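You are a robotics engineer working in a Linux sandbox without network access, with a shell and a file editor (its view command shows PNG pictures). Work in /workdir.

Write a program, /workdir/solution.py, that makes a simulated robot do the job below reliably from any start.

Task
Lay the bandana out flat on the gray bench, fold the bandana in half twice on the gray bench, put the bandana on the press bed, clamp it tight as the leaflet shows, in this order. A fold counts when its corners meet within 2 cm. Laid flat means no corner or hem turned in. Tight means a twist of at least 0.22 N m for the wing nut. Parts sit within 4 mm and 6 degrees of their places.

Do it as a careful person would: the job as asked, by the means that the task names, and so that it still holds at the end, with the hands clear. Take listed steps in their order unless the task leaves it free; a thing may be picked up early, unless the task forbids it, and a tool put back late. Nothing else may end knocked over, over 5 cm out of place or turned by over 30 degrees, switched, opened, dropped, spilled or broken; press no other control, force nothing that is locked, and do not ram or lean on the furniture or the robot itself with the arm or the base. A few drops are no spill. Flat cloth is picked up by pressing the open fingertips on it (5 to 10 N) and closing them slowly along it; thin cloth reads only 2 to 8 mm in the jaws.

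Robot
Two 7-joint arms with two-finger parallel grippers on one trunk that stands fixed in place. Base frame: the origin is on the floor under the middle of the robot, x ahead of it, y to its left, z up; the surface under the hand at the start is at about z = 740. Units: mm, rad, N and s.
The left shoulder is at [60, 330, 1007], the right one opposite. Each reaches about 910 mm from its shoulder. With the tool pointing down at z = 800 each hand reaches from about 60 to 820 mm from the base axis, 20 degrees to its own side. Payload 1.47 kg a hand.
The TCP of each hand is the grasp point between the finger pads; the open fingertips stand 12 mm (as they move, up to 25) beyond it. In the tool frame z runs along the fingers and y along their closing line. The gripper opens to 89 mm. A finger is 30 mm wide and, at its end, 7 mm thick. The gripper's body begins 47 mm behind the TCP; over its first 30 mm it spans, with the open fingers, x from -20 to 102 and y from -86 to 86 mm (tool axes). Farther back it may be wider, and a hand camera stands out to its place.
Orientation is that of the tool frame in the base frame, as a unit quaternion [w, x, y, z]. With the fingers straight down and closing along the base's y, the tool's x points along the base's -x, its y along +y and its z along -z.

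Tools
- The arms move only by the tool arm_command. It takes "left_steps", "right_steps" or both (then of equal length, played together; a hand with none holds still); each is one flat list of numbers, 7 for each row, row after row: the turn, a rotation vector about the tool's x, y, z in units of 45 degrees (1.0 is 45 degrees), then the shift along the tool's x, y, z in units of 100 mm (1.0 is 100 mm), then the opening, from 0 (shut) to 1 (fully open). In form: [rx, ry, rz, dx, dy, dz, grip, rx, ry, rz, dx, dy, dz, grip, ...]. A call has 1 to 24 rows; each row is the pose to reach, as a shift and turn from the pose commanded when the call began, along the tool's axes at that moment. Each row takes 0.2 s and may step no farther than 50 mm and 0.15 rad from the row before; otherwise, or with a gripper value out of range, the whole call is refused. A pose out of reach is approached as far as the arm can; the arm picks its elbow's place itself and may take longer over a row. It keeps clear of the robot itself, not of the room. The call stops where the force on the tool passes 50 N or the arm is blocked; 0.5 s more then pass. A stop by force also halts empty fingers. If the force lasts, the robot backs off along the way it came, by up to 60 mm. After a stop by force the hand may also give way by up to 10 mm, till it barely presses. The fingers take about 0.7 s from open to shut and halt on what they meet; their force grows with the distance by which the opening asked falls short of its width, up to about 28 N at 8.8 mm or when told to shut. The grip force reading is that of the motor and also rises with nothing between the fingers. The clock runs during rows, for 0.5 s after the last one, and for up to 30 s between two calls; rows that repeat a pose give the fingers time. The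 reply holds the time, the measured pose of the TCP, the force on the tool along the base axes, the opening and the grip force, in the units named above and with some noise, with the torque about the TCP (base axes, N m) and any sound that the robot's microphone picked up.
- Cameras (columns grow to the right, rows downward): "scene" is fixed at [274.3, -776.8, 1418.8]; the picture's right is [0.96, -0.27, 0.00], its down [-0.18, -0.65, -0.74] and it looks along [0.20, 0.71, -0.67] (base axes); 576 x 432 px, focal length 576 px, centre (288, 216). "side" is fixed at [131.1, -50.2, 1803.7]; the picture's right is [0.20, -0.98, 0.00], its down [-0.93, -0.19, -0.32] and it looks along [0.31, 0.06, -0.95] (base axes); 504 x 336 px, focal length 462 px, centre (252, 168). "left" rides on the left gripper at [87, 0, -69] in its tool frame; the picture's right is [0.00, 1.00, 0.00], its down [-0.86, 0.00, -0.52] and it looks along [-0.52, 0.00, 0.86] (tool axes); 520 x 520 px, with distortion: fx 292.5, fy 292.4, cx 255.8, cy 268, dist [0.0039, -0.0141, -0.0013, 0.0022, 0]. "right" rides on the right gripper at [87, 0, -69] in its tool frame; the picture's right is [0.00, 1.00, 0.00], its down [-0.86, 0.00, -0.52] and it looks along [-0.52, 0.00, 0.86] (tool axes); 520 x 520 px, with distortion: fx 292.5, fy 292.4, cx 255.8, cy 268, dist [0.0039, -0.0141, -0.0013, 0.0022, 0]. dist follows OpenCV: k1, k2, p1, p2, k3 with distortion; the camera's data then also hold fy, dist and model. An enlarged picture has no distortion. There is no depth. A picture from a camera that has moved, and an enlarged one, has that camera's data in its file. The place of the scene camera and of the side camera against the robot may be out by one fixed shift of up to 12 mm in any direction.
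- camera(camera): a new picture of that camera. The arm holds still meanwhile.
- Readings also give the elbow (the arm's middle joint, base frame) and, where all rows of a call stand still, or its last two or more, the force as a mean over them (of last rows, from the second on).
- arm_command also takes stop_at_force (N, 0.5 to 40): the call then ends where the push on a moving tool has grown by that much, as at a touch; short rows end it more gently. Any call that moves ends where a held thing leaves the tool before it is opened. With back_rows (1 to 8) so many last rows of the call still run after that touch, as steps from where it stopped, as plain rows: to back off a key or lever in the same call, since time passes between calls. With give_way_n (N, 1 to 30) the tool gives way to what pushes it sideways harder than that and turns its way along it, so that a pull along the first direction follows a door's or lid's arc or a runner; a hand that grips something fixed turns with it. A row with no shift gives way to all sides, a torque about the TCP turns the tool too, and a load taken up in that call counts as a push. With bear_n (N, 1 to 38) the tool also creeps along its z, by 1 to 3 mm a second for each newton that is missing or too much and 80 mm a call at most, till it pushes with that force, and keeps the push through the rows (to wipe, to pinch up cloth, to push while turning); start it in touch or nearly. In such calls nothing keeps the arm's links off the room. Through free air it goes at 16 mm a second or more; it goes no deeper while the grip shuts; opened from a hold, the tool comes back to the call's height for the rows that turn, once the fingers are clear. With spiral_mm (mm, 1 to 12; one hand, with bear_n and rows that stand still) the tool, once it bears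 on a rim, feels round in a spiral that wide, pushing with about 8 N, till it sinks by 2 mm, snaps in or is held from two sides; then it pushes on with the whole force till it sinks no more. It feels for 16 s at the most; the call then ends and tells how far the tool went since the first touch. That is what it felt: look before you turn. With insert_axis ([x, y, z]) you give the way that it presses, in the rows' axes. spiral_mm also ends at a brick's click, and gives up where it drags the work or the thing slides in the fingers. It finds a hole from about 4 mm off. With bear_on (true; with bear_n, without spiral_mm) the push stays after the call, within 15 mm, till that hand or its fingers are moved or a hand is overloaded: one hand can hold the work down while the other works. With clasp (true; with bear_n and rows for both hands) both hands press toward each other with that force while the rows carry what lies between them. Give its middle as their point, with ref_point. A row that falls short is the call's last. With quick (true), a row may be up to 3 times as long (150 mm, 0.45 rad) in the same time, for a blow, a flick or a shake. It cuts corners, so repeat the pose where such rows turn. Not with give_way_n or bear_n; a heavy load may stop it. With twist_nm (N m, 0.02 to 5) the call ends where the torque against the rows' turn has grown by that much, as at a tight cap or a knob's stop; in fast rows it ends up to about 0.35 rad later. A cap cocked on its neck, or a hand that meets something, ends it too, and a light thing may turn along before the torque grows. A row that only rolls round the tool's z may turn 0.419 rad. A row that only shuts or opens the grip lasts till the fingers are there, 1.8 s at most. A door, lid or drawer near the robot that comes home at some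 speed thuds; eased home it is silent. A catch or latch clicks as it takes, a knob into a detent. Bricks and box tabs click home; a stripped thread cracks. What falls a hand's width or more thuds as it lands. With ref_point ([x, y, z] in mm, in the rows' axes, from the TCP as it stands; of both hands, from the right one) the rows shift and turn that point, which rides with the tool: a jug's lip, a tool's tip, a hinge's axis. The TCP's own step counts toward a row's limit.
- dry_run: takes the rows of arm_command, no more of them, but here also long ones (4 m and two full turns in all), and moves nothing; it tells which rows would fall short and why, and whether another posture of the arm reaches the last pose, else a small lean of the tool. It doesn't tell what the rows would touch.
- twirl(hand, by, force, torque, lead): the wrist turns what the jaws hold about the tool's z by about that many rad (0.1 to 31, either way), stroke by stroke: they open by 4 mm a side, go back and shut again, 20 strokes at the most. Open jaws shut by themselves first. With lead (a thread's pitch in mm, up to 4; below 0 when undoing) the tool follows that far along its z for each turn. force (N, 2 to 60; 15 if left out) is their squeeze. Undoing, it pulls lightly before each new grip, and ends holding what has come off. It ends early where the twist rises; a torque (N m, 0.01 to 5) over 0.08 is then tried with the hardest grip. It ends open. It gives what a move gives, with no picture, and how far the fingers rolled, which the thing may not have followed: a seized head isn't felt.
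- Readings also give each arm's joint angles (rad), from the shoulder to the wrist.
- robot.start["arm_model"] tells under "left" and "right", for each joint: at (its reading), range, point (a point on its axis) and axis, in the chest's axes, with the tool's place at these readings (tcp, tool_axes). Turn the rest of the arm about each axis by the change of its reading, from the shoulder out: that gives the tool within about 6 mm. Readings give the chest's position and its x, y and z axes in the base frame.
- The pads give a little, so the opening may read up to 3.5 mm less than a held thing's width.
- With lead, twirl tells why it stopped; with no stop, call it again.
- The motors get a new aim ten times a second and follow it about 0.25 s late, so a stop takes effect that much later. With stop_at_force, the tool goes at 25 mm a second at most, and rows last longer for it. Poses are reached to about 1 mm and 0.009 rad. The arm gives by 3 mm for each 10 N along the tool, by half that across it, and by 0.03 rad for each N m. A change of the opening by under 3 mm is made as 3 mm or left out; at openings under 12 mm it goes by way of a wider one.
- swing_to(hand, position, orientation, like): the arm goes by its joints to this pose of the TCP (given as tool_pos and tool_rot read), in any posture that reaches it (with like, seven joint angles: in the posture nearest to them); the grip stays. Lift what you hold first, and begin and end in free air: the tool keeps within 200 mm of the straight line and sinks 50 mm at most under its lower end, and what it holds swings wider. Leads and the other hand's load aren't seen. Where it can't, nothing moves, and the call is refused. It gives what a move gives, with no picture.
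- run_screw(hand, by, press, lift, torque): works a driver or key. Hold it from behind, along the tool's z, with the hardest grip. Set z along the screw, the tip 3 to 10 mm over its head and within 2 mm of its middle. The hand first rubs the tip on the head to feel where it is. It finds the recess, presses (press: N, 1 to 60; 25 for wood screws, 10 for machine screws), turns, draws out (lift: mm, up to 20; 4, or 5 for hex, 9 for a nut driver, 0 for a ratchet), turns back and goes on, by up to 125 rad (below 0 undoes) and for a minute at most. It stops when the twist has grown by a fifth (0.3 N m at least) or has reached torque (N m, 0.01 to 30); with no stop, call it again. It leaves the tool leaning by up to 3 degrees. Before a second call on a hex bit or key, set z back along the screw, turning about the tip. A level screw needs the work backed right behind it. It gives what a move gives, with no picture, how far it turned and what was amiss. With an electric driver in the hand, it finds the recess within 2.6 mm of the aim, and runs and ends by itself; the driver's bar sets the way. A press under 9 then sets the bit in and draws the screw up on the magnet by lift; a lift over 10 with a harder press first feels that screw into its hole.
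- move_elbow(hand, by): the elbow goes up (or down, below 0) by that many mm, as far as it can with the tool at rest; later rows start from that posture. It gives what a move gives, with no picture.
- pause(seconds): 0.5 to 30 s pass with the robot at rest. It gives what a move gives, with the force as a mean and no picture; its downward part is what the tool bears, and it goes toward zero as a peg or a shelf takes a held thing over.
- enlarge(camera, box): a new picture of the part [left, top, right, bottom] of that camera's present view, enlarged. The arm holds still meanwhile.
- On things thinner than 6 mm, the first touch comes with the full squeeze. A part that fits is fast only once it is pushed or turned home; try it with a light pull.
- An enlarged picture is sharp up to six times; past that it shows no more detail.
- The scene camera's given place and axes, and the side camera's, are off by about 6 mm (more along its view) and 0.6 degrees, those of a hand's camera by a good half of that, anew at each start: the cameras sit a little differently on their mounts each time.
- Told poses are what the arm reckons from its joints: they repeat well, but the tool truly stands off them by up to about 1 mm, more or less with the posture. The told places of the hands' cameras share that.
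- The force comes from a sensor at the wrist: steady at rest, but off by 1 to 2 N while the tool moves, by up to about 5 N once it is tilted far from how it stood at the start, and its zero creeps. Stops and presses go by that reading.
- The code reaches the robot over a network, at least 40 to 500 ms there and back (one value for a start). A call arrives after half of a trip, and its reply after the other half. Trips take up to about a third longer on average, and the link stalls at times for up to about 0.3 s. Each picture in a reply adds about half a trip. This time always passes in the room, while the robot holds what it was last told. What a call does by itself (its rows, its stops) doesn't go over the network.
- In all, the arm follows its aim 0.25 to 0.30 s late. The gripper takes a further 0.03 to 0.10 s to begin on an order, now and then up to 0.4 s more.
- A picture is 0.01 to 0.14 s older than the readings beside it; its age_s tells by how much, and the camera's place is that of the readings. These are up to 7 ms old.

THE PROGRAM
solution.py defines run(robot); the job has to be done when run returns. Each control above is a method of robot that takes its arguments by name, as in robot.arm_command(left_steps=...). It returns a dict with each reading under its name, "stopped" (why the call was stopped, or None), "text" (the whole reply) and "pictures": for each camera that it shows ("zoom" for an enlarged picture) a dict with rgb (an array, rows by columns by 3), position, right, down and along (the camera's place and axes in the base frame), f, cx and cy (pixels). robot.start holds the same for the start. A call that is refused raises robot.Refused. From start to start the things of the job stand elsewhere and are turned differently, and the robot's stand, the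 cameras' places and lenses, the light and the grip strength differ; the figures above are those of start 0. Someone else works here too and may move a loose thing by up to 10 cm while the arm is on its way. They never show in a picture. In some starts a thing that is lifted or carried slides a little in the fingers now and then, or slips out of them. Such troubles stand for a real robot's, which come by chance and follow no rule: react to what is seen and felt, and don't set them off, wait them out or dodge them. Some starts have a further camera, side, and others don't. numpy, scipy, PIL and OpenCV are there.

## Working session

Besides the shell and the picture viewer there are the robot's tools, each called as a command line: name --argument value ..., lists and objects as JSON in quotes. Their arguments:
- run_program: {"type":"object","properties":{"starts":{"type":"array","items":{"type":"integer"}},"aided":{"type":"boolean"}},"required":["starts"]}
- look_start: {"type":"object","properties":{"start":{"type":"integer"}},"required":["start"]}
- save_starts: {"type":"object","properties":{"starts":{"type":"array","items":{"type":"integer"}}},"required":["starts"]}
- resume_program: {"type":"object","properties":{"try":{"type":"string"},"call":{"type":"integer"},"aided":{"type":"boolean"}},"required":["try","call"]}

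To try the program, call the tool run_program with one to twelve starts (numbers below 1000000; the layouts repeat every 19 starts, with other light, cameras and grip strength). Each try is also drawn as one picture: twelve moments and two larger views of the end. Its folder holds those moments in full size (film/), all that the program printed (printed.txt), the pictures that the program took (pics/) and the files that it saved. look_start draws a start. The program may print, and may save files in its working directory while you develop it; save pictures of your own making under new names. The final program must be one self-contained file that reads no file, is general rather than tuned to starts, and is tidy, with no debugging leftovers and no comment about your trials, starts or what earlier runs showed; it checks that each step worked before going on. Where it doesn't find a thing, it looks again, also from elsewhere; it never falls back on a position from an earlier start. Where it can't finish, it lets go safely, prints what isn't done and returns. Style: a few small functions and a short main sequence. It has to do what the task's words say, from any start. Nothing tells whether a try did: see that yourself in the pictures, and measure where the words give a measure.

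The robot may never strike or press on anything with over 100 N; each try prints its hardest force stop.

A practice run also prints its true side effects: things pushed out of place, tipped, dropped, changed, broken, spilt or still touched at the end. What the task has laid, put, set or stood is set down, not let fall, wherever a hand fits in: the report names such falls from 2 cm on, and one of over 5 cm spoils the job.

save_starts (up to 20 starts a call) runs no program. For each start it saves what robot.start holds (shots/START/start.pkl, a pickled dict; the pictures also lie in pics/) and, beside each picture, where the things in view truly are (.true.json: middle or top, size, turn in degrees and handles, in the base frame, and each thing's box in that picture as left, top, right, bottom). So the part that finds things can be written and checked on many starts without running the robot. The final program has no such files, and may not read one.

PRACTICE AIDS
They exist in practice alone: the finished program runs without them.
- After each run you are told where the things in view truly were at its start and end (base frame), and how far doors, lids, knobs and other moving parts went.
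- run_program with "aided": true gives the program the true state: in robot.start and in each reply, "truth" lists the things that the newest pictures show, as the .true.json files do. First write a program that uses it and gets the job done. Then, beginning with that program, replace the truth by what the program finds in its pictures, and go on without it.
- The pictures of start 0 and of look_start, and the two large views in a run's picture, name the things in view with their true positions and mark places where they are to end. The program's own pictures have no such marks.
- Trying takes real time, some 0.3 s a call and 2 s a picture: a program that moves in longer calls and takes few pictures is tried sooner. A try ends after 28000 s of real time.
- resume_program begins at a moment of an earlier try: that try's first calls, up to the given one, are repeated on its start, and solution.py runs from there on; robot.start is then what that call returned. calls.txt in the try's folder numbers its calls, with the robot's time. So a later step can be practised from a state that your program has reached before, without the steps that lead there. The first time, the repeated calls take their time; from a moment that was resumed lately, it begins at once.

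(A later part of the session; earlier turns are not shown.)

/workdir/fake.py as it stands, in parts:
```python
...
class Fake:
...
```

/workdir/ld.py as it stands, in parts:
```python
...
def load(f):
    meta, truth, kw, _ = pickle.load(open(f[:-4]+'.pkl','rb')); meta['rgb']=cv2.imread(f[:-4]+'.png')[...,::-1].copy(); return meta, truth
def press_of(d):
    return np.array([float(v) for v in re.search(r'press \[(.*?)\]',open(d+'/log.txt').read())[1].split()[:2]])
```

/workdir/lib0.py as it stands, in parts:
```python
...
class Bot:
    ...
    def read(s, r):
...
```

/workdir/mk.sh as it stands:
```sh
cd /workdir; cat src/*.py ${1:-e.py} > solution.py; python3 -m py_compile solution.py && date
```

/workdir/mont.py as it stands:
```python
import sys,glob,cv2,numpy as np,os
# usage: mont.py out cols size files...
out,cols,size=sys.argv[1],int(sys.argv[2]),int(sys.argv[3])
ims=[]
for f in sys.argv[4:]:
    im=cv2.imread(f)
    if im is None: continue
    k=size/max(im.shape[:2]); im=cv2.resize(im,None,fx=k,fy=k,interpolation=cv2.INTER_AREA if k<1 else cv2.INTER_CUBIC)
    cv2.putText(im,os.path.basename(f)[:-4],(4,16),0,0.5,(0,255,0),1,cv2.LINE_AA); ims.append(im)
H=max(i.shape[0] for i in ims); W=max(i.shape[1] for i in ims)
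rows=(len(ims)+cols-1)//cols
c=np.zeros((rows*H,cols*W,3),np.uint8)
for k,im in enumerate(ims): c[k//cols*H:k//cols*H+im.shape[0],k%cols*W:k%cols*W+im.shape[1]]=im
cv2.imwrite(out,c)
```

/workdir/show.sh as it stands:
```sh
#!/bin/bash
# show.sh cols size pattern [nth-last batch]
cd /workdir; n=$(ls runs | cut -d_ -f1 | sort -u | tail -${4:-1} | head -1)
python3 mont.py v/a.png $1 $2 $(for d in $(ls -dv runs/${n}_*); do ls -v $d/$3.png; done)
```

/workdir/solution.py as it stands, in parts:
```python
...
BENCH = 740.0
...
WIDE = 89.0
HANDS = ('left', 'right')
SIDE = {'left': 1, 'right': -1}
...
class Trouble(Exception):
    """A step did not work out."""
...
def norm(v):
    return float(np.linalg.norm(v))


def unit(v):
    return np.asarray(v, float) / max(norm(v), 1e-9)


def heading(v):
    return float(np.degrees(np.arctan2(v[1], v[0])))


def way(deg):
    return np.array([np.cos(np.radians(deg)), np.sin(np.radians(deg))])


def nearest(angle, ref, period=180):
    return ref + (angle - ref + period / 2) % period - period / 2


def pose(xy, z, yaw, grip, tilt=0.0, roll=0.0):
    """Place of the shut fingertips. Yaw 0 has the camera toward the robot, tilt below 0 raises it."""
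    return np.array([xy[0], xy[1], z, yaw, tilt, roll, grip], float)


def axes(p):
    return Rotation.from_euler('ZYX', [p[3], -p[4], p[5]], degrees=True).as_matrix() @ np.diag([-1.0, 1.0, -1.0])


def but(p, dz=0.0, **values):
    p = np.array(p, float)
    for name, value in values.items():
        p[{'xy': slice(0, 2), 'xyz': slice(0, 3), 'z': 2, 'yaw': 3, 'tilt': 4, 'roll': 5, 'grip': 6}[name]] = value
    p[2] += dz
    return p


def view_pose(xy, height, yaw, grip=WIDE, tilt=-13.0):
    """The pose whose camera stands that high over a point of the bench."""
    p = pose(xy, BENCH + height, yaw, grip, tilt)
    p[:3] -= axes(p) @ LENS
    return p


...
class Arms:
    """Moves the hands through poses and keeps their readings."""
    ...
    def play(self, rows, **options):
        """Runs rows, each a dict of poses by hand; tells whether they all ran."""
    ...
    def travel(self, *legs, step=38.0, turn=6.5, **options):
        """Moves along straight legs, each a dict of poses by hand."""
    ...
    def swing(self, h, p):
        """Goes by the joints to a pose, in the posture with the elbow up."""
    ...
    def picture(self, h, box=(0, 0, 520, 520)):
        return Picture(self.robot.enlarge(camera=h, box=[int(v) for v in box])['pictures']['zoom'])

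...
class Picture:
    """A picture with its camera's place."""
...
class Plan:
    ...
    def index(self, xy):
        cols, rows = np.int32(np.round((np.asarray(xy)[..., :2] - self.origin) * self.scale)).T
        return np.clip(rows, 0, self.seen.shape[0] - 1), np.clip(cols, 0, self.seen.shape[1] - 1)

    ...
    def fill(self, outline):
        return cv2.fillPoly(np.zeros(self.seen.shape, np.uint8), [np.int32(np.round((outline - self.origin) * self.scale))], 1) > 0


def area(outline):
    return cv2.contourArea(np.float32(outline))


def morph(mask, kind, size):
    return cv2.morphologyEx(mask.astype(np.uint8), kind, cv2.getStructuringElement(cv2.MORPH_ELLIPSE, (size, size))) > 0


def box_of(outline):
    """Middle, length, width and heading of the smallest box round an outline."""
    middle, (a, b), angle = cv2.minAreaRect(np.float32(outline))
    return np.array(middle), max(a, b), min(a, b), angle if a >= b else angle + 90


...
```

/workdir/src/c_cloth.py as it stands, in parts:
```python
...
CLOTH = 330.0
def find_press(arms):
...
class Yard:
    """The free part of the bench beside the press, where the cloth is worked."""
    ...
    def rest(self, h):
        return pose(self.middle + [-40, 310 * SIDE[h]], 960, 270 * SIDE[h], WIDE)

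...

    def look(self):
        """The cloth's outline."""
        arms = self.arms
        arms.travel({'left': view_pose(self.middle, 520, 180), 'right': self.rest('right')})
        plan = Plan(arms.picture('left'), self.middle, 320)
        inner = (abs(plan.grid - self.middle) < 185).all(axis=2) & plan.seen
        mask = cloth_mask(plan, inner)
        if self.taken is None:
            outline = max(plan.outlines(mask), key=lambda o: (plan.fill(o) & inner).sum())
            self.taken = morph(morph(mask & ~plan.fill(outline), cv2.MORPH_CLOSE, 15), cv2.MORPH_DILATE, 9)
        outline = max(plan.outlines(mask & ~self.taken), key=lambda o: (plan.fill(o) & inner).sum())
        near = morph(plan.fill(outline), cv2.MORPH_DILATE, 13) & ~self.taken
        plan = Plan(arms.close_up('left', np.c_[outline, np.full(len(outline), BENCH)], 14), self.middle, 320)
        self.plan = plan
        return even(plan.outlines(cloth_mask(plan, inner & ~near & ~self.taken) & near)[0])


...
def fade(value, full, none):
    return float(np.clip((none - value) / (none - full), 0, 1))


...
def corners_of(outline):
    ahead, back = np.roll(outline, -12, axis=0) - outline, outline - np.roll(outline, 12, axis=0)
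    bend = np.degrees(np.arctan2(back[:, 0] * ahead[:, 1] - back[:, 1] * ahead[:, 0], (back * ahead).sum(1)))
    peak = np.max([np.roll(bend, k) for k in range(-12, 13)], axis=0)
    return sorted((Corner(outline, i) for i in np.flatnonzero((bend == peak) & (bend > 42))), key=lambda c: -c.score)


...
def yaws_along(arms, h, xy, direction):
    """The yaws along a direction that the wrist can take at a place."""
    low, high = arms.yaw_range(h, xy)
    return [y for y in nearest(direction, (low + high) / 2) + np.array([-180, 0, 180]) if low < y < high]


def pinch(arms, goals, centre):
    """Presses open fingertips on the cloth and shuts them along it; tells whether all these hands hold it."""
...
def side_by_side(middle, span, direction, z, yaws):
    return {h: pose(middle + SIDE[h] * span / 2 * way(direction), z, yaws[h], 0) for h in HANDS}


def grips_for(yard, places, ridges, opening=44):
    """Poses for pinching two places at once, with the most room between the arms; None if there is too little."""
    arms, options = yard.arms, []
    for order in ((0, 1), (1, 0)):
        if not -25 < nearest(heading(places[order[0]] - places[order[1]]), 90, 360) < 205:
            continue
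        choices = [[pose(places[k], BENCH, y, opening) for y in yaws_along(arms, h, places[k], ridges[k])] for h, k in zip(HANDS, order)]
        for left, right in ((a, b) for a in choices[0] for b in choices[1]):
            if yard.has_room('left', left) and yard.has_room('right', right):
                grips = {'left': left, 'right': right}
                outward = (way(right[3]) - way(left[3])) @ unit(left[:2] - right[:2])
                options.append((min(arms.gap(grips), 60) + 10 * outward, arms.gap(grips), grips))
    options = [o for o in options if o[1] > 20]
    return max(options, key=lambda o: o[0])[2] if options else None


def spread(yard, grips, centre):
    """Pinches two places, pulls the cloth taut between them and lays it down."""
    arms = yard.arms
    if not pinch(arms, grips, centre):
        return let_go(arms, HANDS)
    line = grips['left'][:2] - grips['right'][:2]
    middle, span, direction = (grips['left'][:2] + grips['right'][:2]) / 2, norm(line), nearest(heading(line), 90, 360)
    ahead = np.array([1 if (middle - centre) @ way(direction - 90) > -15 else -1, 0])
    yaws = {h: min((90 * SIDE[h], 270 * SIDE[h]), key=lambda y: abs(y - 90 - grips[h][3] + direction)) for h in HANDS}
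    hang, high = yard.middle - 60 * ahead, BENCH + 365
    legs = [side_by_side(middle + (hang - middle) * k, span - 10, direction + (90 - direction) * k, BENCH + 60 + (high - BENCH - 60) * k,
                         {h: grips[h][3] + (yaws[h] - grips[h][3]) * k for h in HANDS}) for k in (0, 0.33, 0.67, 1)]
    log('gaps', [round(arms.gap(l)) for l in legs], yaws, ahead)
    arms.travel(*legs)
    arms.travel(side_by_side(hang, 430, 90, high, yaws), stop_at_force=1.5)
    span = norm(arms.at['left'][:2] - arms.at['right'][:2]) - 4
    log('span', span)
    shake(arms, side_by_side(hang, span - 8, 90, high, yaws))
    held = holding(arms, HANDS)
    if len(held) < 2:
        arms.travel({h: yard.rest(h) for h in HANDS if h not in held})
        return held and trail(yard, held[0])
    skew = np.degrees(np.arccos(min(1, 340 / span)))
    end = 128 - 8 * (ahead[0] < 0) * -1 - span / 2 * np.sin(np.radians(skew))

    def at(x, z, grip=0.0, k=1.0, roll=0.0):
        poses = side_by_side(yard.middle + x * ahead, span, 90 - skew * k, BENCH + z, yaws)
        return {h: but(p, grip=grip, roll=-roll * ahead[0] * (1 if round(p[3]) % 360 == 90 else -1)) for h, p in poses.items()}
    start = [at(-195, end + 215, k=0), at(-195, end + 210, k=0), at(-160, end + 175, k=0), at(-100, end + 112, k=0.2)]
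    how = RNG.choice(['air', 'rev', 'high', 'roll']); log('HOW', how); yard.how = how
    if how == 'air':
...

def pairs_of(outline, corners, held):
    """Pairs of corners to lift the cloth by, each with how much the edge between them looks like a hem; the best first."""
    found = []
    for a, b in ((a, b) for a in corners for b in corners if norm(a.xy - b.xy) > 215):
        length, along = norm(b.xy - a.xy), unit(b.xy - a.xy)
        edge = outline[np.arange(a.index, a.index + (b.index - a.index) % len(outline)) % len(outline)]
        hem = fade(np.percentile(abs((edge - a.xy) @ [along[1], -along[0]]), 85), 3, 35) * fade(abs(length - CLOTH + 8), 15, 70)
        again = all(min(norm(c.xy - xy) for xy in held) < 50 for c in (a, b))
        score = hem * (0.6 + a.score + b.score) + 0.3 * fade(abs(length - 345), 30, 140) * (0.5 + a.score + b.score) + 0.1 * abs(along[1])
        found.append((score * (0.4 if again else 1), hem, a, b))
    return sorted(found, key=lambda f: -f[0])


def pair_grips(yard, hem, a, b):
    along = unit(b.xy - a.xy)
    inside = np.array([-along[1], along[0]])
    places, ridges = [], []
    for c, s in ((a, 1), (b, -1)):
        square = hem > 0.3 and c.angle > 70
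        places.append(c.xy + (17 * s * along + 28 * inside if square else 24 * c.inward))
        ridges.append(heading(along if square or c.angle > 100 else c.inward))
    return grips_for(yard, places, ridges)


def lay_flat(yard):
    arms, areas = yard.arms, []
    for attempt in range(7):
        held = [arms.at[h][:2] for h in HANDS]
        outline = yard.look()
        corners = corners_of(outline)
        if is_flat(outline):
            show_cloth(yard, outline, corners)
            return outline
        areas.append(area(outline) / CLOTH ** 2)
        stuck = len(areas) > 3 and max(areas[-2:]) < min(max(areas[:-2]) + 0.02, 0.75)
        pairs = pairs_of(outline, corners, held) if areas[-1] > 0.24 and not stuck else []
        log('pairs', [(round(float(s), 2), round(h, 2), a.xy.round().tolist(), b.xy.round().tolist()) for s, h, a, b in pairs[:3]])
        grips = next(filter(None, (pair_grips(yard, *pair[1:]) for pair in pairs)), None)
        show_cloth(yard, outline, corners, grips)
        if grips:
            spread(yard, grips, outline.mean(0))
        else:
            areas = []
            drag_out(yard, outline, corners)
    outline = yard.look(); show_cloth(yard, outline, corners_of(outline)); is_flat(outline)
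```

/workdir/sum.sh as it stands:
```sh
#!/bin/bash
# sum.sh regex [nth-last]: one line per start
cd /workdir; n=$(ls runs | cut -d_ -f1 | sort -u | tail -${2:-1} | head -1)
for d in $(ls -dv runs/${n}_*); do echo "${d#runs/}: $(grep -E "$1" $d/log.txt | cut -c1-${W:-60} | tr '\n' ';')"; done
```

```bash
cd /workdir && python3 - <<'EOF'
s=open('src/c_cloth.py').read()
s=s.replace('''            self.taken = morph(morph(mask & ~plan.fill(outline), cv2.MORPH_CLOSE, 15), cv2.MORPH_DILATE, 9)
''','''            self.survey(plan, mask & ~plan.fill(outline), np.median(plan.light[inner]))
''')
s=s.replace('''    def look(self):''','''    def survey(self, plan, others, light):
        """Notes what else is cloth-coloured, and how far the free bench goes toward the robot and away from it."""
        self.taken = morph(morph(others, cv2.MORPH_CLOSE, 15), cv2.MORPH_DILATE, 9)
        strip, x = abs(plan.grid[:, 0, 1] - self.middle[1]) < 170, plan.grid[0, :, 0]
        free = ((plan.light[strip] > 0.5 * light).mean(axis=0) > 0.5) & (self.taken[strip].sum(axis=0) < 10)
        self.edge = max(x[~free & (x < self.middle[0] - 150)], default=x[0])
        self.near = max(self.edge + 10, 240)
        self.far = min([*x[~free & (x > self.middle[0] + 150)] - 4, self.near + 440, 700])
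        log('free', self.edge, self.near, self.far, self.press)

    def look(self):''')
s=s.replace('''        choices = [[pose(places[k], BENCH, y, opening) for y in yaws_along(arms, h, places[k], ridges[k])] for h, k in zip(HANDS, order)]
''','''        choices = [[pose(places[k], BENCH, y, opening) for y in yaws_along(arms, h, places[k], ridges[k])
                    if abs(y - direction + 90 - 180 * SIDE[h]) < 160] for h, k in zip(HANDS, order)]
''')
s=s.replace('''        if not -25 < nearest(heading(places[order[0]] - places[order[1]]), 90, 360) < 205:
''','''        direction = nearest(heading(places[order[0]] - places[order[1]]), 90, 360)
        if not -25 < direction < 205:
''')
s=s.replace("options = [o for o in options if o[1] > 20]","options = [o for o in options if o[1] > 5]")
s=s.replace("span - 10, direction + (90","span - 15, direction + (90")
a=s.index('    skew = np.degrees(np.arccos(min(1, 340'); b=s.index('def pairs_of(')
s=s[:a]+'''    lay_down(yard, span, yaws, ahead[0])


def lay_down(yard, span, yaws, sign):
    """Draws the hanging cloth out over the bench, away from the robot or toward it, and smooths the pinches out."""
    arms, skew = yard.arms, np.degrees(np.arccos(min(1, 340 / span)))
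    first = max(yard.edge - 50, 205) if sign > 0 else yard.far
    length = abs((yard.far if sign > 0 else yard.near) - first) - 32 - span / 2 * np.sin(np.radians(skew))

    def at(x, z, grip=0.0):
        poses = side_by_side(np.array([first + sign * x, yard.middle[1]]), span, 90 - skew * np.clip(x / length * 1.3 - 0.3, 0, 1), BENCH + z, yaws)
        return {h: but(p, grip=grip) for h, p in poses.items()}
    high = min(330, length + 20)
    arms.travel(at(0, high), at(0, high - 15), at(0, high - 30), at(20, high - 70), at(high - 110, 65), at(length - 27, 22), at(length - 45, 3), step=28)
    z = np.mean([arms.at[h][2] for h in HANDS]) - BENCH
    arms.play([at(length - 45 + 45 * k, z, 50 * k) for k in np.linspace(0, 1, 7)], bear_n=3)
    arms.travel({h: but(arms.at[h], dz=130) for h in HANDS})


def is_flat(outline):
    middle, length, width, angle = box_of(outline)
    tips = [middle + a * length / 2 * way(angle) + b * width / 2 * way(angle + 90) for a in (-1, 1) for b in (-1, 1)]
    missing = max(np.linalg.norm(outline - tip, axis=1).min() for tip in tips)
    log('box %.0f %.0f area %.3f miss %.0f' % (length, width, area(outline) / CLOTH ** 2, missing))
    return area(outline) > 0.96 * CLOTH ** 2 and missing < 18


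'''+s[b:]
a=s.index('def pairs_of('); b=s.index('def pair_grips(')
s=s[:a]+'''def pairs_of(outline, corners, held):
    """Pairs of corners to lift the cloth by, each with how much the edge between them looks like a hem; the best first."""
    found = []
    for a, b in ((a, b) for a in corners for b in corners if norm(a.xy - b.xy) > 215):
        length, along = norm(b.xy - a.xy), unit(b.xy - a.xy)
        edge = outline[np.arange(a.index, a.index + (b.index - a.index) % len(outline)) % len(outline)]
        bulge = np.percentile(abs((edge - a.xy) @ [along[1], -along[0]]), 85)
        hem = fade(bulge, 3, 40) * fade(length, CLOTH + 12, CLOTH + 60) * (1 - 0.6 * fade(length, CLOTH - 80, CLOTH - 15))
        again = all(min(norm(c.xy - xy) for xy in held) < 55 for c in (a, b))
        score = hem * (0.6 + a.score + b.score) + 0.2 * fade(abs(length - CLOTH), 30, 150) * (0.5 + a.score + b.score) + 0.1 * abs(along[1])
        found.append((score * (0.5 if again else 1), hem, a, b))
    return sorted(found, key=lambda f: -f[0])


'''+s[b:]
s=s.replace("square = hem > 0.3 and","square = hem > 0.2 and")
s=s.replace("stuck = len(areas) > 3 and max(areas[-2:]) < min(max(areas[:-2]) + 0.02, 0.75)","stuck = len(areas) > 3 and max(areas[-3:]) < min(max(areas[:-3]) + 0.02, 0.7)")
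s=s.replace("for attempt in range(7):","for attempt in range(8):")
s=s.replace('''    outline = yard.look(); show_cloth(yard, outline, corners_of(outline)); is_flat(outline)
''','''    outline = yard.look(); show_cloth(yard, outline, corners_of(outline)); is_flat(outline)
    return outline


def fold(yard, outline, direction, single=False):
    """Lifts the cloth by its middle line, so that the halves hang together, and lays it down again."""
    arms = yard.arms
    middle, _, _, angle = box_of(outline)
    along = way(nearest(angle, direction, 90))
    low, high = np.percentile((outline - middle) @ along, [12, 88])
    across = np.array([-along[1], along[0]])
    middle = middle + along * (low + high) / 2 + across * np.mean(np.percentile((outline - middle) @ across, [10, 90]) * 0)
    grips = grips_for(yard, [middle + s * ((high - low) / 2 - 21) * along for s in (-1, 1)], 2 * [heading(along)], 48)
    show_cloth(yard, outline, (), grips)
    line = grips['left'][:2] - grips['right'][:2]
    direction, span = nearest(heading(line), 90, 360), norm(line)
    if single:
        grips, span = {'right': but(grips['right'], xy=middle, grip=56)}, 0
    if not pinch(arms, grips, middle):
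        raise Trouble('no grip')
    square = 90 * round(direction / 90)
    ahead = way(90 - square if square != 180 else -90)

    def at(x, z, lean, grip=0.0):
        poses = side_by_side(yard.middle + x * ahead, span, square, BENCH + z, {h: grips.get(h, grips['right'])[3] + square - direction for h in HANDS})
        return {h: but(poses[h], grip=grip, roll=lean * np.sign(way(poses[h][3] - 90) @ ahead)) for h in grips}
    arms.travel({h: but(arms.at[h], z=BENCH + 190, grip=0) for h in grips}, at(-150, 185, 0), at(-150, 180, 10), at(-150, 170, 20), step=25)
    log('held', [arms.width[h] for h in grips]); arms.picture('right')
    arms.travel(at(-130, 148, 25), at(-35, 50, 25), at(30, 18, 25), at(70, 9, 25), at(70, 9, 25), at(70, 9, 25, 24), at(70, 9, 25, 24), at(70, 9, 25, 24), at(100, 65, 25, 24), at(100, 130, 0, 24), step=28)
''')
open('src/c_cloth.py','w').write(s)
EOF
cat > e.py <<'EOF'
def job(robot):
    arms = Arms(robot)
    for h in HANDS: arms.swing(h, pose((420, 300 * SIDE[h]), 1050, 180 * SIDE[h], WIDE))
    press, ang = find_press(arms); log('press', press, ang)
    yard = Yard(arms, press)
    outline = lay_flat(yard)
    if area(outline) < 0.85 * CLOTH ** 2: return
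    fold(yard, outline, 0)
    outline = yard.look(); is_flat(outline)
    fold(yard, outline, 90, single=press[0] > 460)
    outline = yard.look(); is_flat(outline); show_cloth(yard, outline)
EOF
./mk.sh
cat > off1.py <<'EOF'
# offline: replay outlines through the pair choice and motion code
import sys, glob, pickle, re, os
exec(open('solution.py').read())
from fake import Fake; from ld import *
def log(*a):
    if a[0] in ('free',): print(*a)
def show_cloth(*a): pass
holding=lambda arms,hands:list(hands)
def setup(d):
    i=int(re.search(r'start(\d+)',d)[1]); arms=Arms(Fake(i%19))
    for h in HANDS: arms.swing(h, pose((420, 300 * SIDE[h]), 1050, 180 * SIDE[h], WIDE))
    yard=Yard(arms,press_of(d)); fs=sorted(glob.glob(d+'/p0??.png'))[1:3]; it=iter(fs)
    arms.picture=lambda *a: Picture(load(next(it,fs[0]))[0]); yard.look(); return arms,yard
if __name__=='__main__':
 for d in sorted(glob.glob('runs/010_start*')):
  arms,yard=setup(d)
  for f in sorted(glob.glob(d+'/c*.pkl'))[1:]:
    outline,t=pickle.load(open(f,'rb')); arms.travel({'left': view_pose(yard.middle, 520, 180), 'right': yard.rest('right')})
    cs=corners_of(outline); pairs=pairs_of(outline,cs,[np.zeros(2)])
    tc=np.array(t[0]['own_corners'])[:,:2]
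    idc=lambda c:(lambda d:int(d.argmin()) if d.min()<25 else '-')(np.linalg.norm(tc-c.xy,axis=1))
    gs=[pair_grips(yard,*p[1:]) for p in pairs[:3]]
    print(f[9:],[(round(float(s),2),idc(a),idc(b),int(bool(g))) for (s,h,a,b),g in zip(pairs[:3],gs)])
    g=next(filter(None,gs),None)
    if g: spread(yard,g,outline.mean(0))
    if area(outline)>0.85*330**2:
        fold(yard,outline,0); o=outline.copy(); o[:,1]=(o[:,1]-yard.middle[1])/2+yard.middle[1]; fold(yard,o,90); fold(yard,o,90,True)
EOF
python3 off1.py 2>&1 | tail -60; cat > t1.py <<'EOF'
exec(open('solution.py').read())
for yaw in (90,180,-180,270):
  for ahead in ([1,0],[0,1],[0,-1]):
    s=np.sign(np.round(way(yaw-90)@ahead,3)); 
    if s: print(yaw,ahead,axes(pose((0,0),0,yaw,0,roll=25*s))[:,2].round(2))
EOF
python3 t1.py
```

```text
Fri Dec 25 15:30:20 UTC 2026
free 216.0 240 622.0 [ 430.5 -330.5]
start0/c017.pkl [(0.63, 2, '-', 1), (0.37, '-', 2, 1), (0.28, '-', '-', 1)]
start0/c029.pkl [(0.48, 2, '-', 1), (0.25, '-', 2, 1), (0.22, 2, '-', 1)]
start0/c043.pkl [(0.9, 1, '-', 1), (0.58, '-', 2, 1), (0.5, 1, 0, 1)]
start0/c054.pkl [(1.05, 2, 1, 1), (0.81, 1, '-', 1), (0.77, 2, 1, 1)]
start0/c067.pkl [(0.99, 2, 1, 1), (0.99, 2, 1, 1), (0.41, 3, 2, 1)]
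start0/c079.pkl [(1.08, '-', '-', 1), (0.8, '-', 2, 1), (0.74, 2, '-', 1)]
start0/c093.pkl []
free 210.0 240 648.0 [ 439.5 -234. ]
start1/c017.pkl [(0.78, 0, 2, 1), (0.59, '-', 1, 1), (0.54, 0, 2, 1)]
start1/c028.pkl [(1.39, '-', 2, 1), (0.62, 0, 2, 1), (0.38, '-', '-', 1)]
start1/c040.pkl [(0.8, '-', '-', 1), (0.66, 2, 1, 1), (0.59, 1, '-', 1)]
start1/c052.pkl [(1.35, 0, 3, 1), (1.12, 1, 0, 1), (0.94, 2, 1, 1)]
start1/c066.pkl [(2.42, 2, 1, 1), (1.4, 1, 0, 1), (1.12, 3, 2, 1)]
start1/c077.pkl [(2.44, 0, 3, 1), (1.7, 3, 2, 1), (1.6, 1, 0, 1)]
start1/c088.pkl [(2.36, 2, 1, 1), (2.31, 1, 0, 1), (1.75, 0, 3, 1)]
free 300.0 310.0 700 [ 535.5 -285. ]
start11/c017.pkl [(0.23, '-', '-', 1), (0.23, '-', '-', 1), (0.22, '-', '-', 1)]
start11/c030.pkl [(1.01, '-', '-', 1), (0.75, '-', '-', 1), (0.74, 2, 3, 1)]
start11/c043.pkl [(2.47, 3, 0, 1), (1.7, 2, 3, 1), (0.92, 2, 3, 1)]
start11/c055.pkl [(1.55, 1, 2, 1), (1.44, 0, 1, 1), (0.82, '-', 0, 1)]
start11/c066.pkl [(2.55, 3, 0, 1), (2.47, 0, 1, 1), (2.04, 1, 2, 1)]
start11/c077.pkl [(2.84, 1, 2, 1), (2.22, 2, 3, 1), (2.0, 0, 1, 1)]
start11/c088.pkl [(3.11, 3, 0, 1), (2.05, 2, 3, 1), (1.96, 0, 1, 1)]
free 255.5 265.5 663.5 [ 482.5 -192. ]
start2/c017.pkl [(0.55, 2, 3, 1), (0.29, 2, '-', 1), (0.29, '-', 2, 1)]
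start2/c029.pkl [(1.73, 2, 3, 1), (0.44, 3, 2, 1), (0.2, 2, '-', 1)]
start2/c043.pkl [(1.35, 1, '-', 1), (1.13, 2, '-', 1), (0.78, '-', '-', 1)]
start2/c056.pkl [(0.49, 1, '-', 1), (0.34, '-', 1, 1), (0.23, '-', '-', 1)]
start2/c068.pkl [(2.36, 0, 3, 1), (1.1, 3, 2, 1), (0.85, 3, 2, 1)]
start2/c078.pkl [(1.78, 0, 3, 1), (0.86, '-', 0, 1), (0.83, '-', 0, 1)]
start2/c089.pkl [(1.75, 3, 2, 1), (1.24, 2, '-', 1), (1.23, 0, 3, 1)]
free 255.5 265.5 668.5 [ 483.5 -233.5]
start7/c017.pkl [(1.15, '-', '-', 1), (0.42, 2, '-', 1), (0.42, '-', 2, 1)]
start7/c031.pkl [(2.35, 2, 3, 1), (0.98, '-', '-', 1), (0.51, 3, 2, 1)]
start7/c044.pkl [(3.2, 0, 1, 1), (2.89, 3, 0, 1), (2.22, 1, 2, 1)]
start7/c056.pkl [(3.11, 2, 3, 1), (2.95, 3, 0, 1), (2.95, 0, 1, 1)]
start7/c067.pkl [(2.94, 0, 1, 1), (2.54, 3, 0, 1), (2.51, 2, 3, 1)]
start7/c078.pkl [(3.02, 2, 3, 1), (2.44, 1, 2, 1), (2.39, 0, 1, 1)]
start7/c089.pkl [(3.01, '-', '-', 1), (2.95, 0, 1, 1), (1.73, 1, '-', 1)]
free 211.0 240 661.0 [ 433.6 -183.1]
start9/c017.pkl [(0.63, '-', '-', 1), (0.33, 0, '-', 1), (0.3, '-', '-', 1)]
start9/c028.pkl [(1.26, '-', '-', 1), (0.93, 0, 3, 1), (0.91, '-', 0, 1)]
start9/c039.pkl [(1.35, 0, 3, 1), (0.73, '-', 0, 1), (0.41, 3, 2, 1)]
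start9/c050.pkl [(1.59, 0, 3, 1), (1.4, 2, 1, 1), (1.19, 3, 2, 1)]
start9/c061.pkl [(2.93, 0, 3, 1), (1.83, '-', 0, 1), (1.62, 3, 2, 1)]
start9/c074.pkl [(2.83, '-', '-', 1), (2.33, '-', 0, 1), (2.31, 0, 3, 1)]
start9/c086.pkl [(2.88, 0, 3, 1), (2.38, '-', 0, 1), (2.25, '-', '-', 1)]
90 [1, 0] [-0.4  0.  -0.9]
180 [0, 1] [-0.  -0.4 -0.9]
180 [0, -1] [ 0.   0.4 -0.9]
-180 [0, 1] [ 0.  -0.4 -0.9]
-180 [0, -1] [-0.   0.4 -0.9]
270 [1, 0] [-0.4  0.  -0.9]
```

run_program --starts '[0,1,2,5,7,11,13,16]' --aided true

```text
start 0: the program ran to its end; ended at 349 s after 116 calls; force stops 0; side effects: none; picture: runs/011_start0/film.png
truly, at the start (base frame, mm): bandana middle [508.0, 29.0, 767.0], its own corners [[420.0, 99.0, 741.0], [506.0, 31.0, 741.0], [565.0, -64.0, 741.0], [513.0, 75.0, 779.0]], 17% lying open; gray bench top [618.0, -10.0, 740.0], turned -90.0 degrees; press bed top [433.0, -335.0, 756.0], turned -90.0 degrees; diamond resist plate middle [438.0, 283.0, 770.0], turned -85.0 degrees; pressure puck middle [319.0, 211.0, 757.0], turned -85.0 degrees; clamp bar middle [425.0, 417.0, 762.0], turned -85.0 degrees; stop collar middle [347.0, 345.0, 757.0], turned -85.0 degrees; steel washer middle [528.0, 230.0, 757.0], turned -85.0 degrees; stop collar middle [516.0, 360.0, 757.0], turned -85.0 degrees; steel washer middle [587.0, 236.0, 757.0], turned -85.0 degrees; wing nut middle [244.0, 289.0, 748.0], turned 0.0 degrees; wing nut middle [663.0, 260.0, 748.0], turned 60.0 degrees; press parts board middle [434.0, 317.0, 750.0], turned -85.0 degrees; shibori press middle [433.0, -335.0, 782.0], turned -90.0 degrees; press leaflet middle [770.0, -76.0, 873.0], turned -75.0 degrees
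truly, at the end (base frame, mm): bandana middle [421.0, -50.0, 750.0], its own corners [[307.0, 16.0, 744.0], [353.0, 47.0, 741.0], [357.0, 52.0, 741.0], [401.0, -116.0, 744.0]], 32% lying open; gray bench top [618.0, -10.0, 740.0], turned -90.0 degrees; press bed top [433.0, -336.0, 756.0], turned -90.0 degrees; diamond resist plate middle [438.0, 283.0, 770.0], turned -85.0 degrees; pressure puck middle [319.0, 211.0, 757.0], turned -85.0 degrees; clamp bar middle [425.0, 417.0, 762.0], turned -85.0 degrees; stop collar middle [347.0, 345.0, 757.0], turned -85.0 degrees; steel washer middle [528.0, 230.0, 757.0], turned -85.0 degrees; stop collar middle [516.0, 360.0, 757.0], turned -85.0 degrees; steel washer middle [587.0, 236.0, 757.0], turned -85.0 degrees; wing nut middle [244.0, 289.0, 748.0], turned 0.0 degrees; wing nut middle [663.0, 260.0, 748.0], turned 60.0 degrees; shibori press middle [433.0, -336.0, 782.0], turned -90.0 degrees

start 1: the program ran to its end; ended at 207 s after 75 calls; force stops 0; side effects: none; picture: runs/011_start1/film.png
truly, at the start (base frame, mm): bandana middle [399.0, 95.0, 760.0], its own corners [[308.0, 144.0, 742.0], [394.0, 98.0, 741.0], [501.0, 36.0, 741.0], [353.0, 109.0, 770.0]], 18% lying open; gray bench top [618.0, 90.0, 740.0], turned -90.0 degrees; press bed top [433.0, -235.0, 756.0], turned -90.0 degrees; diamond resist plate middle [433.0, 380.0, 770.0], turned -90.0 degrees; pressure puck middle [308.0, 320.0, 757.0], turned -90.0 degrees; clamp bar middle [433.0, 515.0, 762.0], turned -90.0 degrees; stop collar middle [348.0, 450.0, 757.0], turned -90.0 degrees; steel washer middle [518.0, 320.0, 757.0], turned -90.0 degrees; stop collar middle [518.0, 450.0, 757.0], turned -90.0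 degrees; steel washer middle [578.0, 320.0, 757.0], turned -90.0 degrees; wing nut middle [255.0, 393.0, 756.0], turned 98.0 degrees; wing nut middle [672.0, 339.0, 748.0], turned 33.0 degrees; press parts board middle [433.0, 415.0, 750.0], turned -90.0 degrees; shibori press middle [433.0, -235.0, 782.0], turned -90.0 degrees; press leaflet middle [747.0, 51.0, 873.0], turned -89.0 degrees
truly, at the end (base frame, mm): bandana middle [420.0, 40.0, 752.0], its own corners [[350.0, 149.0, 743.0], [357.0, 132.0, 741.0], [377.0, 91.0, 741.0], [381.0, -43.0, 748.0]], 29% lying open; gray bench top [618.0, 90.0, 740.0], turned -90.0 degrees; press bed top [433.0, -235.0, 756.0], turned -90.0 degrees; diamond resist plate middle [433.0, 380.0, 770.0], turned -90.0 degrees; pressure puck middle [308.0, 320.0, 757.0], turned -90.0 degrees; clamp bar middle [433.0, 515.0, 762.0], turned -90.0 degrees; stop collar middle [348.0, 450.0, 757.0], turned -90.0 degrees; steel washer middle [518.0, 320.0, 757.0], turned -90.0 degrees; stop collar middle [518.0, 450.0, 757.0], turned -90.0 degrees; steel washer middle [578.0, 320.0, 757.0], turned -90.0 degrees; wing nut middle [255.0, 393.0, 756.0], turned 98.0 degrees; wing nut middle [672.0, 339.0, 748.0], turned 33.0 degrees; shibori press middle [433.0, -235.0, 782.0], turned -90.0 degrees

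start 2: the program ran to its end; ended at 148 s after 57 calls; force stops 0; side effects: none; picture: runs/011_start2/film.png
truly, at the start (base frame, mm): bandana middle [485.0, 126.0, 765.0], its own corners [[379.0, 160.0, 747.0], [464.0, 137.0, 741.0], [597.0, 83.0, 741.0], [445.0, 159.0, 781.0]], 17% lying open; gray bench top [668.0, 140.0, 740.0], turned -90.0 degrees; press bed top [483.0, -185.0, 756.0], turned -90.0 degrees; diamond resist plate middle [481.0, 426.0, 770.0], turned -92.0 degrees; pressure puck middle [353.0, 371.0, 757.0], turned -92.0 degrees; clamp bar middle [486.0, 560.0, 762.0], turned -92.0 degrees; stop collar middle [399.0, 499.0, 757.0], turned -92.0 degrees; steel washer middle [563.0, 362.0, 757.0], turned -92.0 degrees; stop collar middle [568.0, 492.0, 757.0], turned -92.0 degrees; steel washer middle [623.0, 360.0, 757.0], turned -92.0 degrees; wing nut middle [291.0, 386.0, 748.0], turned 6.0 degrees; wing nut middle [678.0, 574.0, 748.0], turned 21.0 degrees; press parts board middle [482.0, 461.0, 750.0], turned -92.0 degrees; shibori press middle [483.0, -185.0, 782.0], turned -90.0 degrees; press leaflet middle [794.0, 74.0, 873.0], turned -82.0 degrees
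truly, at the end (base frame, mm): bandana middle [479.0, 125.0, 742.0], its own corners [[644.0, -39.0, 741.0], [646.0, 283.0, 741.0], [311.0, 293.0, 741.0], [319.0, -37.0, 741.0]], 96% lying open; gray bench top [668.0, 140.0, 740.0], turned -90.0 degrees; press bed top [483.0, -185.0, 756.0], turned -90.0 degrees; diamond resist plate middle [481.0, 426.0, 770.0], turned -92.0 degrees; pressure puck middle [353.0, 371.0, 757.0], turned -92.0 degrees; clamp bar middle [486.0, 560.0, 762.0], turned -92.0 degrees; stop collar middle [399.0, 499.0, 757.0], turned -92.0 degrees; steel washer middle [563.0, 362.0, 757.0], turned -92.0 degrees; stop collar middle [568.0, 492.0, 757.0], turned -92.0 degrees; steel washer middle [623.0, 360.0, 757.0], turned -92.0 degrees; wing nut middle [291.0, 386.0, 748.0], turned 6.0 degrees; wing nut middle [678.0, 574.0, 748.0], turned 21.0 degrees; shibori press middle [483.0, -185.0, 782.0], turned -90.0 degrees
exception, see log

start 5: the program ran to its end; ended at 225 s after 77 calls; force stops 0; side effects: none; picture: runs/011_start5/film.png
truly, at the start (base frame, mm): bandana middle [513.0, 151.0, 763.0], its own corners [[399.0, 208.0, 751.0], [509.0, 167.0, 741.0], [604.0, 75.0, 741.0], [489.0, 162.0, 788.0]], 19% lying open; gray bench top [618.0, 140.0, 740.0], turned -90.0 degrees; press bed top [433.0, -185.0, 756.0], turned -90.0 degrees; diamond resist plate middle [439.0, 441.0, 770.0], turned -88.0 degrees; pressure puck middle [316.0, 377.0, 757.0], turned -88.0 degrees; clamp bar middle [434.0, 576.0, 762.0], turned -88.0 degrees; stop collar middle [351.0, 508.0, 757.0], turned -88.0 degrees; steel washer middle [526.0, 384.0, 757.0], turned -88.0 degrees; stop collar middle [521.0, 514.0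, 757.0], turned -88.0 degrees; steel washer middle [586.0, 386.0, 757.0], turned -88.0 degrees; wing nut middle [245.0, 367.0, 748.0], turned 103.0 degrees; wing nut middle [635.0, 418.0, 750.0], turned -99.0 degrees; press parts board middle [437.0, 476.0, 750.0], turned -88.0 degrees; shibori press middle [433.0, -185.0, 782.0], turned -90.0 degrees; press leaflet middle [768.0, 194.0, 873.0], turned -86.0 degrees
truly, at the end (base frame, mm): bandana middle [427.0, 115.0, 751.0], its own corners [[384.0, 211.0, 741.0], [374.0, 127.0, 745.0], [344.0, 131.0, 742.0], [352.0, 199.0, 741.0]], 26% lying open; gray bench top [618.0, 140.0, 740.0], turned -90.0 degrees; press bed top [433.0, -185.0, 756.0], turned -90.0 degrees; diamond resist plate middle [439.0, 441.0, 770.0], turned -88.0 degrees; pressure puck middle [316.0, 377.0, 757.0], turned -88.0 degrees; clamp bar middle [434.0, 576.0, 762.0], turned -88.0 degrees; stop collar middle [351.0, 508.0, 757.0], turned -88.0 degrees; steel washer middle [526.0, 384.0, 757.0], turned -88.0 degrees; stop collar middle [521.0, 514.0, 757.0], turned -88.0 degrees; steel washer middle [586.0, 386.0, 757.0], turned -88.0 degrees; wing nut middle [245.0, 367.0, 748.0], turned 103.0 degrees; wing nut middle [635.0, 418.0, 750.0], turned -99.0 degrees; shibori press middle [433.0, -185.0, 782.0], turned -90.0 degrees

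start 7: the program ran to its end; ended at 283 s after 107 calls; force stops 0; side effects: none; picture: runs/011_start7/film.png
truly, at the start (base frame, mm): bandana middle [476.0, 138.0, 766.0], its own corners [[366.0, 164.0, 741.0], [460.0, 122.0, 740.0], [554.0, 82.0, 741.0], [463.0, 181.0, 790.0]], 16% lying open; gray bench top [668.0, 90.0, 740.0], turned -90.0 degrees; press bed top [483.0, -235.0, 756.0], turned -90.0 degrees; diamond resist plate middle [501.0, 410.0, 770.0], turned -87.0 degrees; pressure puck middle [380.0, 344.0, 757.0], turned -87.0 degrees; clamp bar middle [494.0, 545.0, 762.0], turned -87.0 degrees; stop collar middle [412.0, 476.0, 757.0], turned -87.0 degrees; steel washer middle [589.0, 355.0, 757.0], turned -87.0 degrees; stop collar middle [582.0, 485.0, 757.0], turned -87.0 degrees; steel washer middle [649.0, 358.0, 757.0], turned -87.0 degrees; wing nut middle [350.0, 472.0, 758.0], turned -87.0 degrees; wing nut middle [747.0, 480.0, 748.0], turned -149.0 degrees; press parts board middle [499.0, 445.0, 750.0], turned -87.0 degrees; shibori press middle [483.0, -235.0, 782.0], turned -90.0 degrees; press leaflet middle [790.0, 42.0, 873.0], turned -95.0 degrees
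truly, at the end (base frame, mm): bandana middle [386.0, 78.0, 746.0], its own corners [[567.0, 119.0, 748.0], [280.0, 138.0, 741.0], [342.0, -81.0, 762.0], [286.0, 198.0, 741.0]], 42% lying open; gray bench top [668.0, 90.0, 740.0], turned -90.0 degrees; press bed top [483.0, -235.0, 756.0], turned -90.0 degrees; diamond resist plate middle [501.0, 410.0, 770.0], turned -87.0 degrees; pressure puck middle [380.0, 344.0, 757.0], turned -87.0 degrees; clamp bar middle [494.0, 545.0, 762.0], turned -87.0 degrees; stop collar middle [412.0, 476.0, 757.0], turned -87.0 degrees; steel washer middle [589.0, 355.0, 757.0], turned -87.0 degrees; stop collar middle [582.0, 485.0, 757.0], turned -87.0 degrees; steel washer middle [649.0, 358.0, 757.0], turned -87.0 degrees; wing nut middle [350.0, 472.0, 758.0], turned -87.0 degrees; wing nut middle [747.0, 480.0, 748.0], turned -149.0 degrees; shibori press middle [483.0, -235.0, 782.0], turned -90.0 degrees

start 11: the program ran to its end; ended at 327 s after 122 calls; force stops 0; side effects: none; picture: runs/011_start11/film.png
truly, at the start (base frame, mm): bandana middle [550.0, 53.0, 761.0], its own corners [[465.0, 128.0, 747.0], [525.0, 82.0, 741.0], [629.0, -33.0, 741.0], [534.0, 80.0, 779.0]], 18% lying open; gray bench top [718.0, 40.0, 740.0], turned -90.0 degrees; press bed top [533.0, -285.0, 756.0], turned -90.0 degrees; diamond resist plate middle [517.0, 334.0, 770.0], turned -87.0 degrees; pressure puck middle [395.0, 268.0, 757.0], turned -87.0 degrees; clamp bar middle [511.0, 469.0, 762.0], turned -87.0 degrees; stop collar middle [429.0, 400.0, 757.0], turned -87.0 degrees; steel washer middle [605.0, 278.0, 757.0], turned -87.0 degrees; stop collar middle [599.0, 408.0, 757.0], turned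 -87.0 degrees; steel washer middle [665.0, 280.0, 757.0], turned -87.0 degrees; wing nut middle [366.0, 397.0, 758.0], turned -87.0 degrees; wing nut middle [810.0, 399.0, 748.0], turned -92.0 degrees; press parts board middle [516.0, 369.0, 750.0], turned -87.0 degrees; shibori press middle [533.0, -285.0, 782.0], turned -90.0 degrees
truly, at the end (base frame, mm): bandana middle [508.0, 27.0, 744.0], its own corners [[673.0, 103.0, 755.0], [344.0, 101.0, 741.0], [365.0, 96.0, 744.0], [667.0, 98.0, 744.0]], 49% lying open; gray bench top [718.0, 40.0, 740.0], turned -90.0 degrees; press bed top [533.0, -285.0, 756.0], turned -90.0 degrees; diamond resist plate middle [517.0, 334.0, 770.0], turned -87.0 degrees; pressure puck middle [395.0, 268.0, 757.0], turned -87.0 degrees; clamp bar middle [511.0, 469.0, 762.0], turned -87.0 degrees; stop collar middle [429.0, 400.0, 757.0], turned -87.0 degrees; steel washer middle [605.0, 278.0, 757.0], turned -87.0 degrees; stop collar middle [599.0, 408.0, 757.0], turned -87.0 degrees; steel washer middle [665.0, 280.0, 757.0], turned -87.0 degrees; wing nut middle [366.0, 397.0, 758.0], turned -87.0 degrees; wing nut middle [810.0, 399.0, 748.0], turned -92.0 degrees; shibori press middle [533.0, -285.0, 782.0], turned -90.0 degrees; press leaflet middle [855.0, 81.0, 873.0], turned -84.0 degrees; press parts board middle [516.0, 369.0, 750.0], turned -87.0 degrees
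exception, see log

start 13: the program ran to its end; ended at 305 s after 104 calls; force stops 0; side effects: none; picture: runs/011_start13/film.png
truly, at the start (base frame, mm): bandana middle [557.0, 69.0, 762.0], its own corners [[509.0, 167.0, 741.0], [551.0, 86.0, 741.0], [618.0, -32.0, 741.0], [529.0, 105.0, 786.0]], 18% lying open; gray bench top [718.0, 40.0, 740.0], turned -90.0 degrees; press bed top [533.0, -285.0, 756.0], turned -90.0 degrees; diamond resist plate middle [535.0, 311.0, 770.0], turned -94.0 degrees; pressure puck middle [406.0, 261.0, 757.0], turned -94.0 degrees; clamp bar middle [546.0, 445.0, 762.0], turned -94.0 degrees; stop collar middle [456.0, 387.0, 757.0], turned -94.0 degrees; steel washer middle [615.0, 244.0, 757.0], turned -94.0 degrees; stop collar middle [625.0, 374.0, 757.0], turned -94.0 degrees; steel washer middle [675.0, 240.0, 757.0], turned -94.0 degrees; wing nut middle [358.0, 461.0, 750.0], turned -94.0 degrees; wing nut middle [828.0, 396.0, 748.0], turned 145.0 degrees; press parts board middle [538.0, 346.0, 750.0], turned -94.0 degrees; shibori press middle [533.0, -285.0, 782.0], turned -90.0 degrees; press leaflet middle [843.0, -87.0, 873.0], turned -81.0 degrees
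truly, at the end (base frame, mm): bandana middle [526.0, 24.0, 754.0], its own corners [[440.0, 127.0, 741.0], [415.0, 67.0, 749.0], [658.0, -131.0, 747.0], [506.0, 48.0, 747.0]], 28% lying open; gray bench top [718.0, 40.0, 740.0], turned -90.0 degrees; press bed top [533.0, -285.0, 756.0], turned -90.0 degrees; diamond resist plate middle [535.0, 311.0, 770.0], turned -94.0 degrees; pressure puck middle [406.0, 261.0, 757.0], turned -94.0 degrees; clamp bar middle [546.0, 445.0, 762.0], turned -94.0 degrees; stop collar middle [456.0, 387.0, 757.0], turned -94.0 degrees; steel washer middle [615.0, 244.0, 757.0], turned -94.0 degrees; stop collar middle [625.0, 374.0, 757.0], turned -94.0 degrees; steel washer middle [675.0, 240.0, 757.0], turned -94.0 degrees; wing nut middle [358.0, 461.0, 750.0], turned -94.0 degrees; wing nut middle [828.0, 396.0, 748.0], turned 145.0 degrees; shibori press middle [533.0, -285.0, 782.0], turned -90.0 degrees; press leaflet middle [843.0, -87.0, 873.0], turned -81.0 degrees

start 16: the program ran to its end; ended at 334 s after 111 calls; force stops 0; side effects: none; picture: runs/011_start16/film.png
truly, at the start (base frame, mm): bandana middle [492.0, 99.0, 761.0], its own corners [[387.0, 153.0, 741.0], [484.0, 126.0, 741.0], [546.0, -10.0, 745.0], [455.0, 128.0, 765.0]], 19% lying open; gray bench top [618.0, 90.0, 740.0], turned -90.0 degrees; press bed top [433.0, -235.0, 756.0], turned -90.0 degrees; diamond resist plate middle [445.0, 413.0, 770.0], turned -85.0 degrees; pressure puck middle [326.0, 342.0, 757.0], turned -85.0 degrees; clamp bar middle [433.0, 548.0, 762.0], turned -85.0 degrees; stop collar middle [354.0, 475.0, 757.0], turned -85.0 degrees; steel washer middle [535.0, 361.0, 757.0], turned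 -85.0 degrees; stop collar middle [524.0, 490.0, 757.0], turned -85.0 degrees; steel washer middle [595.0, 366.0, 757.0], turned -85.0 degrees; wing nut middle [253.0, 373.0, 750.0], turned 104.0 degrees; wing nut middle [696.0, 446.0, 748.0], turned 151.0 degrees; press parts board middle [442.0, 448.0, 750.0], turned -85.0 degrees; shibori press middle [433.0, -235.0, 782.0], turned -90.0 degrees; press leaflet middle [737.0, -10.0, 873.0], turned -92.0 degrees
truly, at the end (base frame, mm): bandana middle [426.0, 66.0, 749.0], its own corners [[317.0, 62.0, 759.0], [355.0, 154.0, 742.0], [383.0, 172.0, 742.0], [388.0, 86.0, 741.0]], 27% lying open; gray bench top [618.0, 90.0, 740.0], turned -90.0 degrees; press bed top [433.0, -235.0, 756.0], turned -90.0 degrees; diamond resist plate middle [445.0, 413.0, 770.0], turned -85.0 degrees; pressure puck middle [326.0, 342.0, 757.0], turned -85.0 degrees; clamp bar middle [433.0, 548.0, 762.0], turned -85.0 degrees; stop collar middle [354.0, 475.0, 757.0], turned -85.0 degrees; steel washer middle [535.0, 361.0, 757.0], turned -85.0 degrees; stop collar middle [524.0, 490.0, 757.0], turned -85.0 degrees; steel washer middle [595.0, 366.0, 757.0], turned -85.0 degrees; wing nut middle [253.0, 373.0, 750.0], turned 104.0 degrees; wing nut middle [696.0, 446.0, 748.0], turned 151.0 degrees; shibori press middle [433.0, -235.0, 782.0], turned -90.0 degrees; press leaflet middle [737.0, -10.0, 873.0], turned -92.0 degrees
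```

```bash
cd /workdir; W=44 ./sum.sh "^(span|held|Trace|REFU|<run)" | sed -E 's/(span [0-9]+)\.[0-9]*/\1/g; s/PINCH //g'; ./show.sh 10 198 'c???'
```

```text
011_start0: span 195;span 361;span 285;span 271;span 303;held [2.0, 2.0];held [2.0, 2.0];
011_start1: span 372;span 263;span 295;held [2.0, 0.8];held [2.0, 2.0];
011_start2: span 374;span 284;span 304;Traceback (most recent call last):;
011_start5: span 308;span 254;span 292;held [1.9, 1.9];held [1.9, 4.1];
011_start7: span 224;span 271;span 338;span 304;span 328;span 237;
011_start11: span 183;span 261;span 246;span 297;span 294;span 302;span 293;held [2.9, 2.2];Traceback (most recent call last):;<run_path>.Trouble: a hand fell short of its;
011_start13: span 311;span 273;span 295;span 246;span 280;
011_start16: span 278;span 280;span 286;span 300;span 302;held [2.0, 2.0];held [2.0, 2.0];
```

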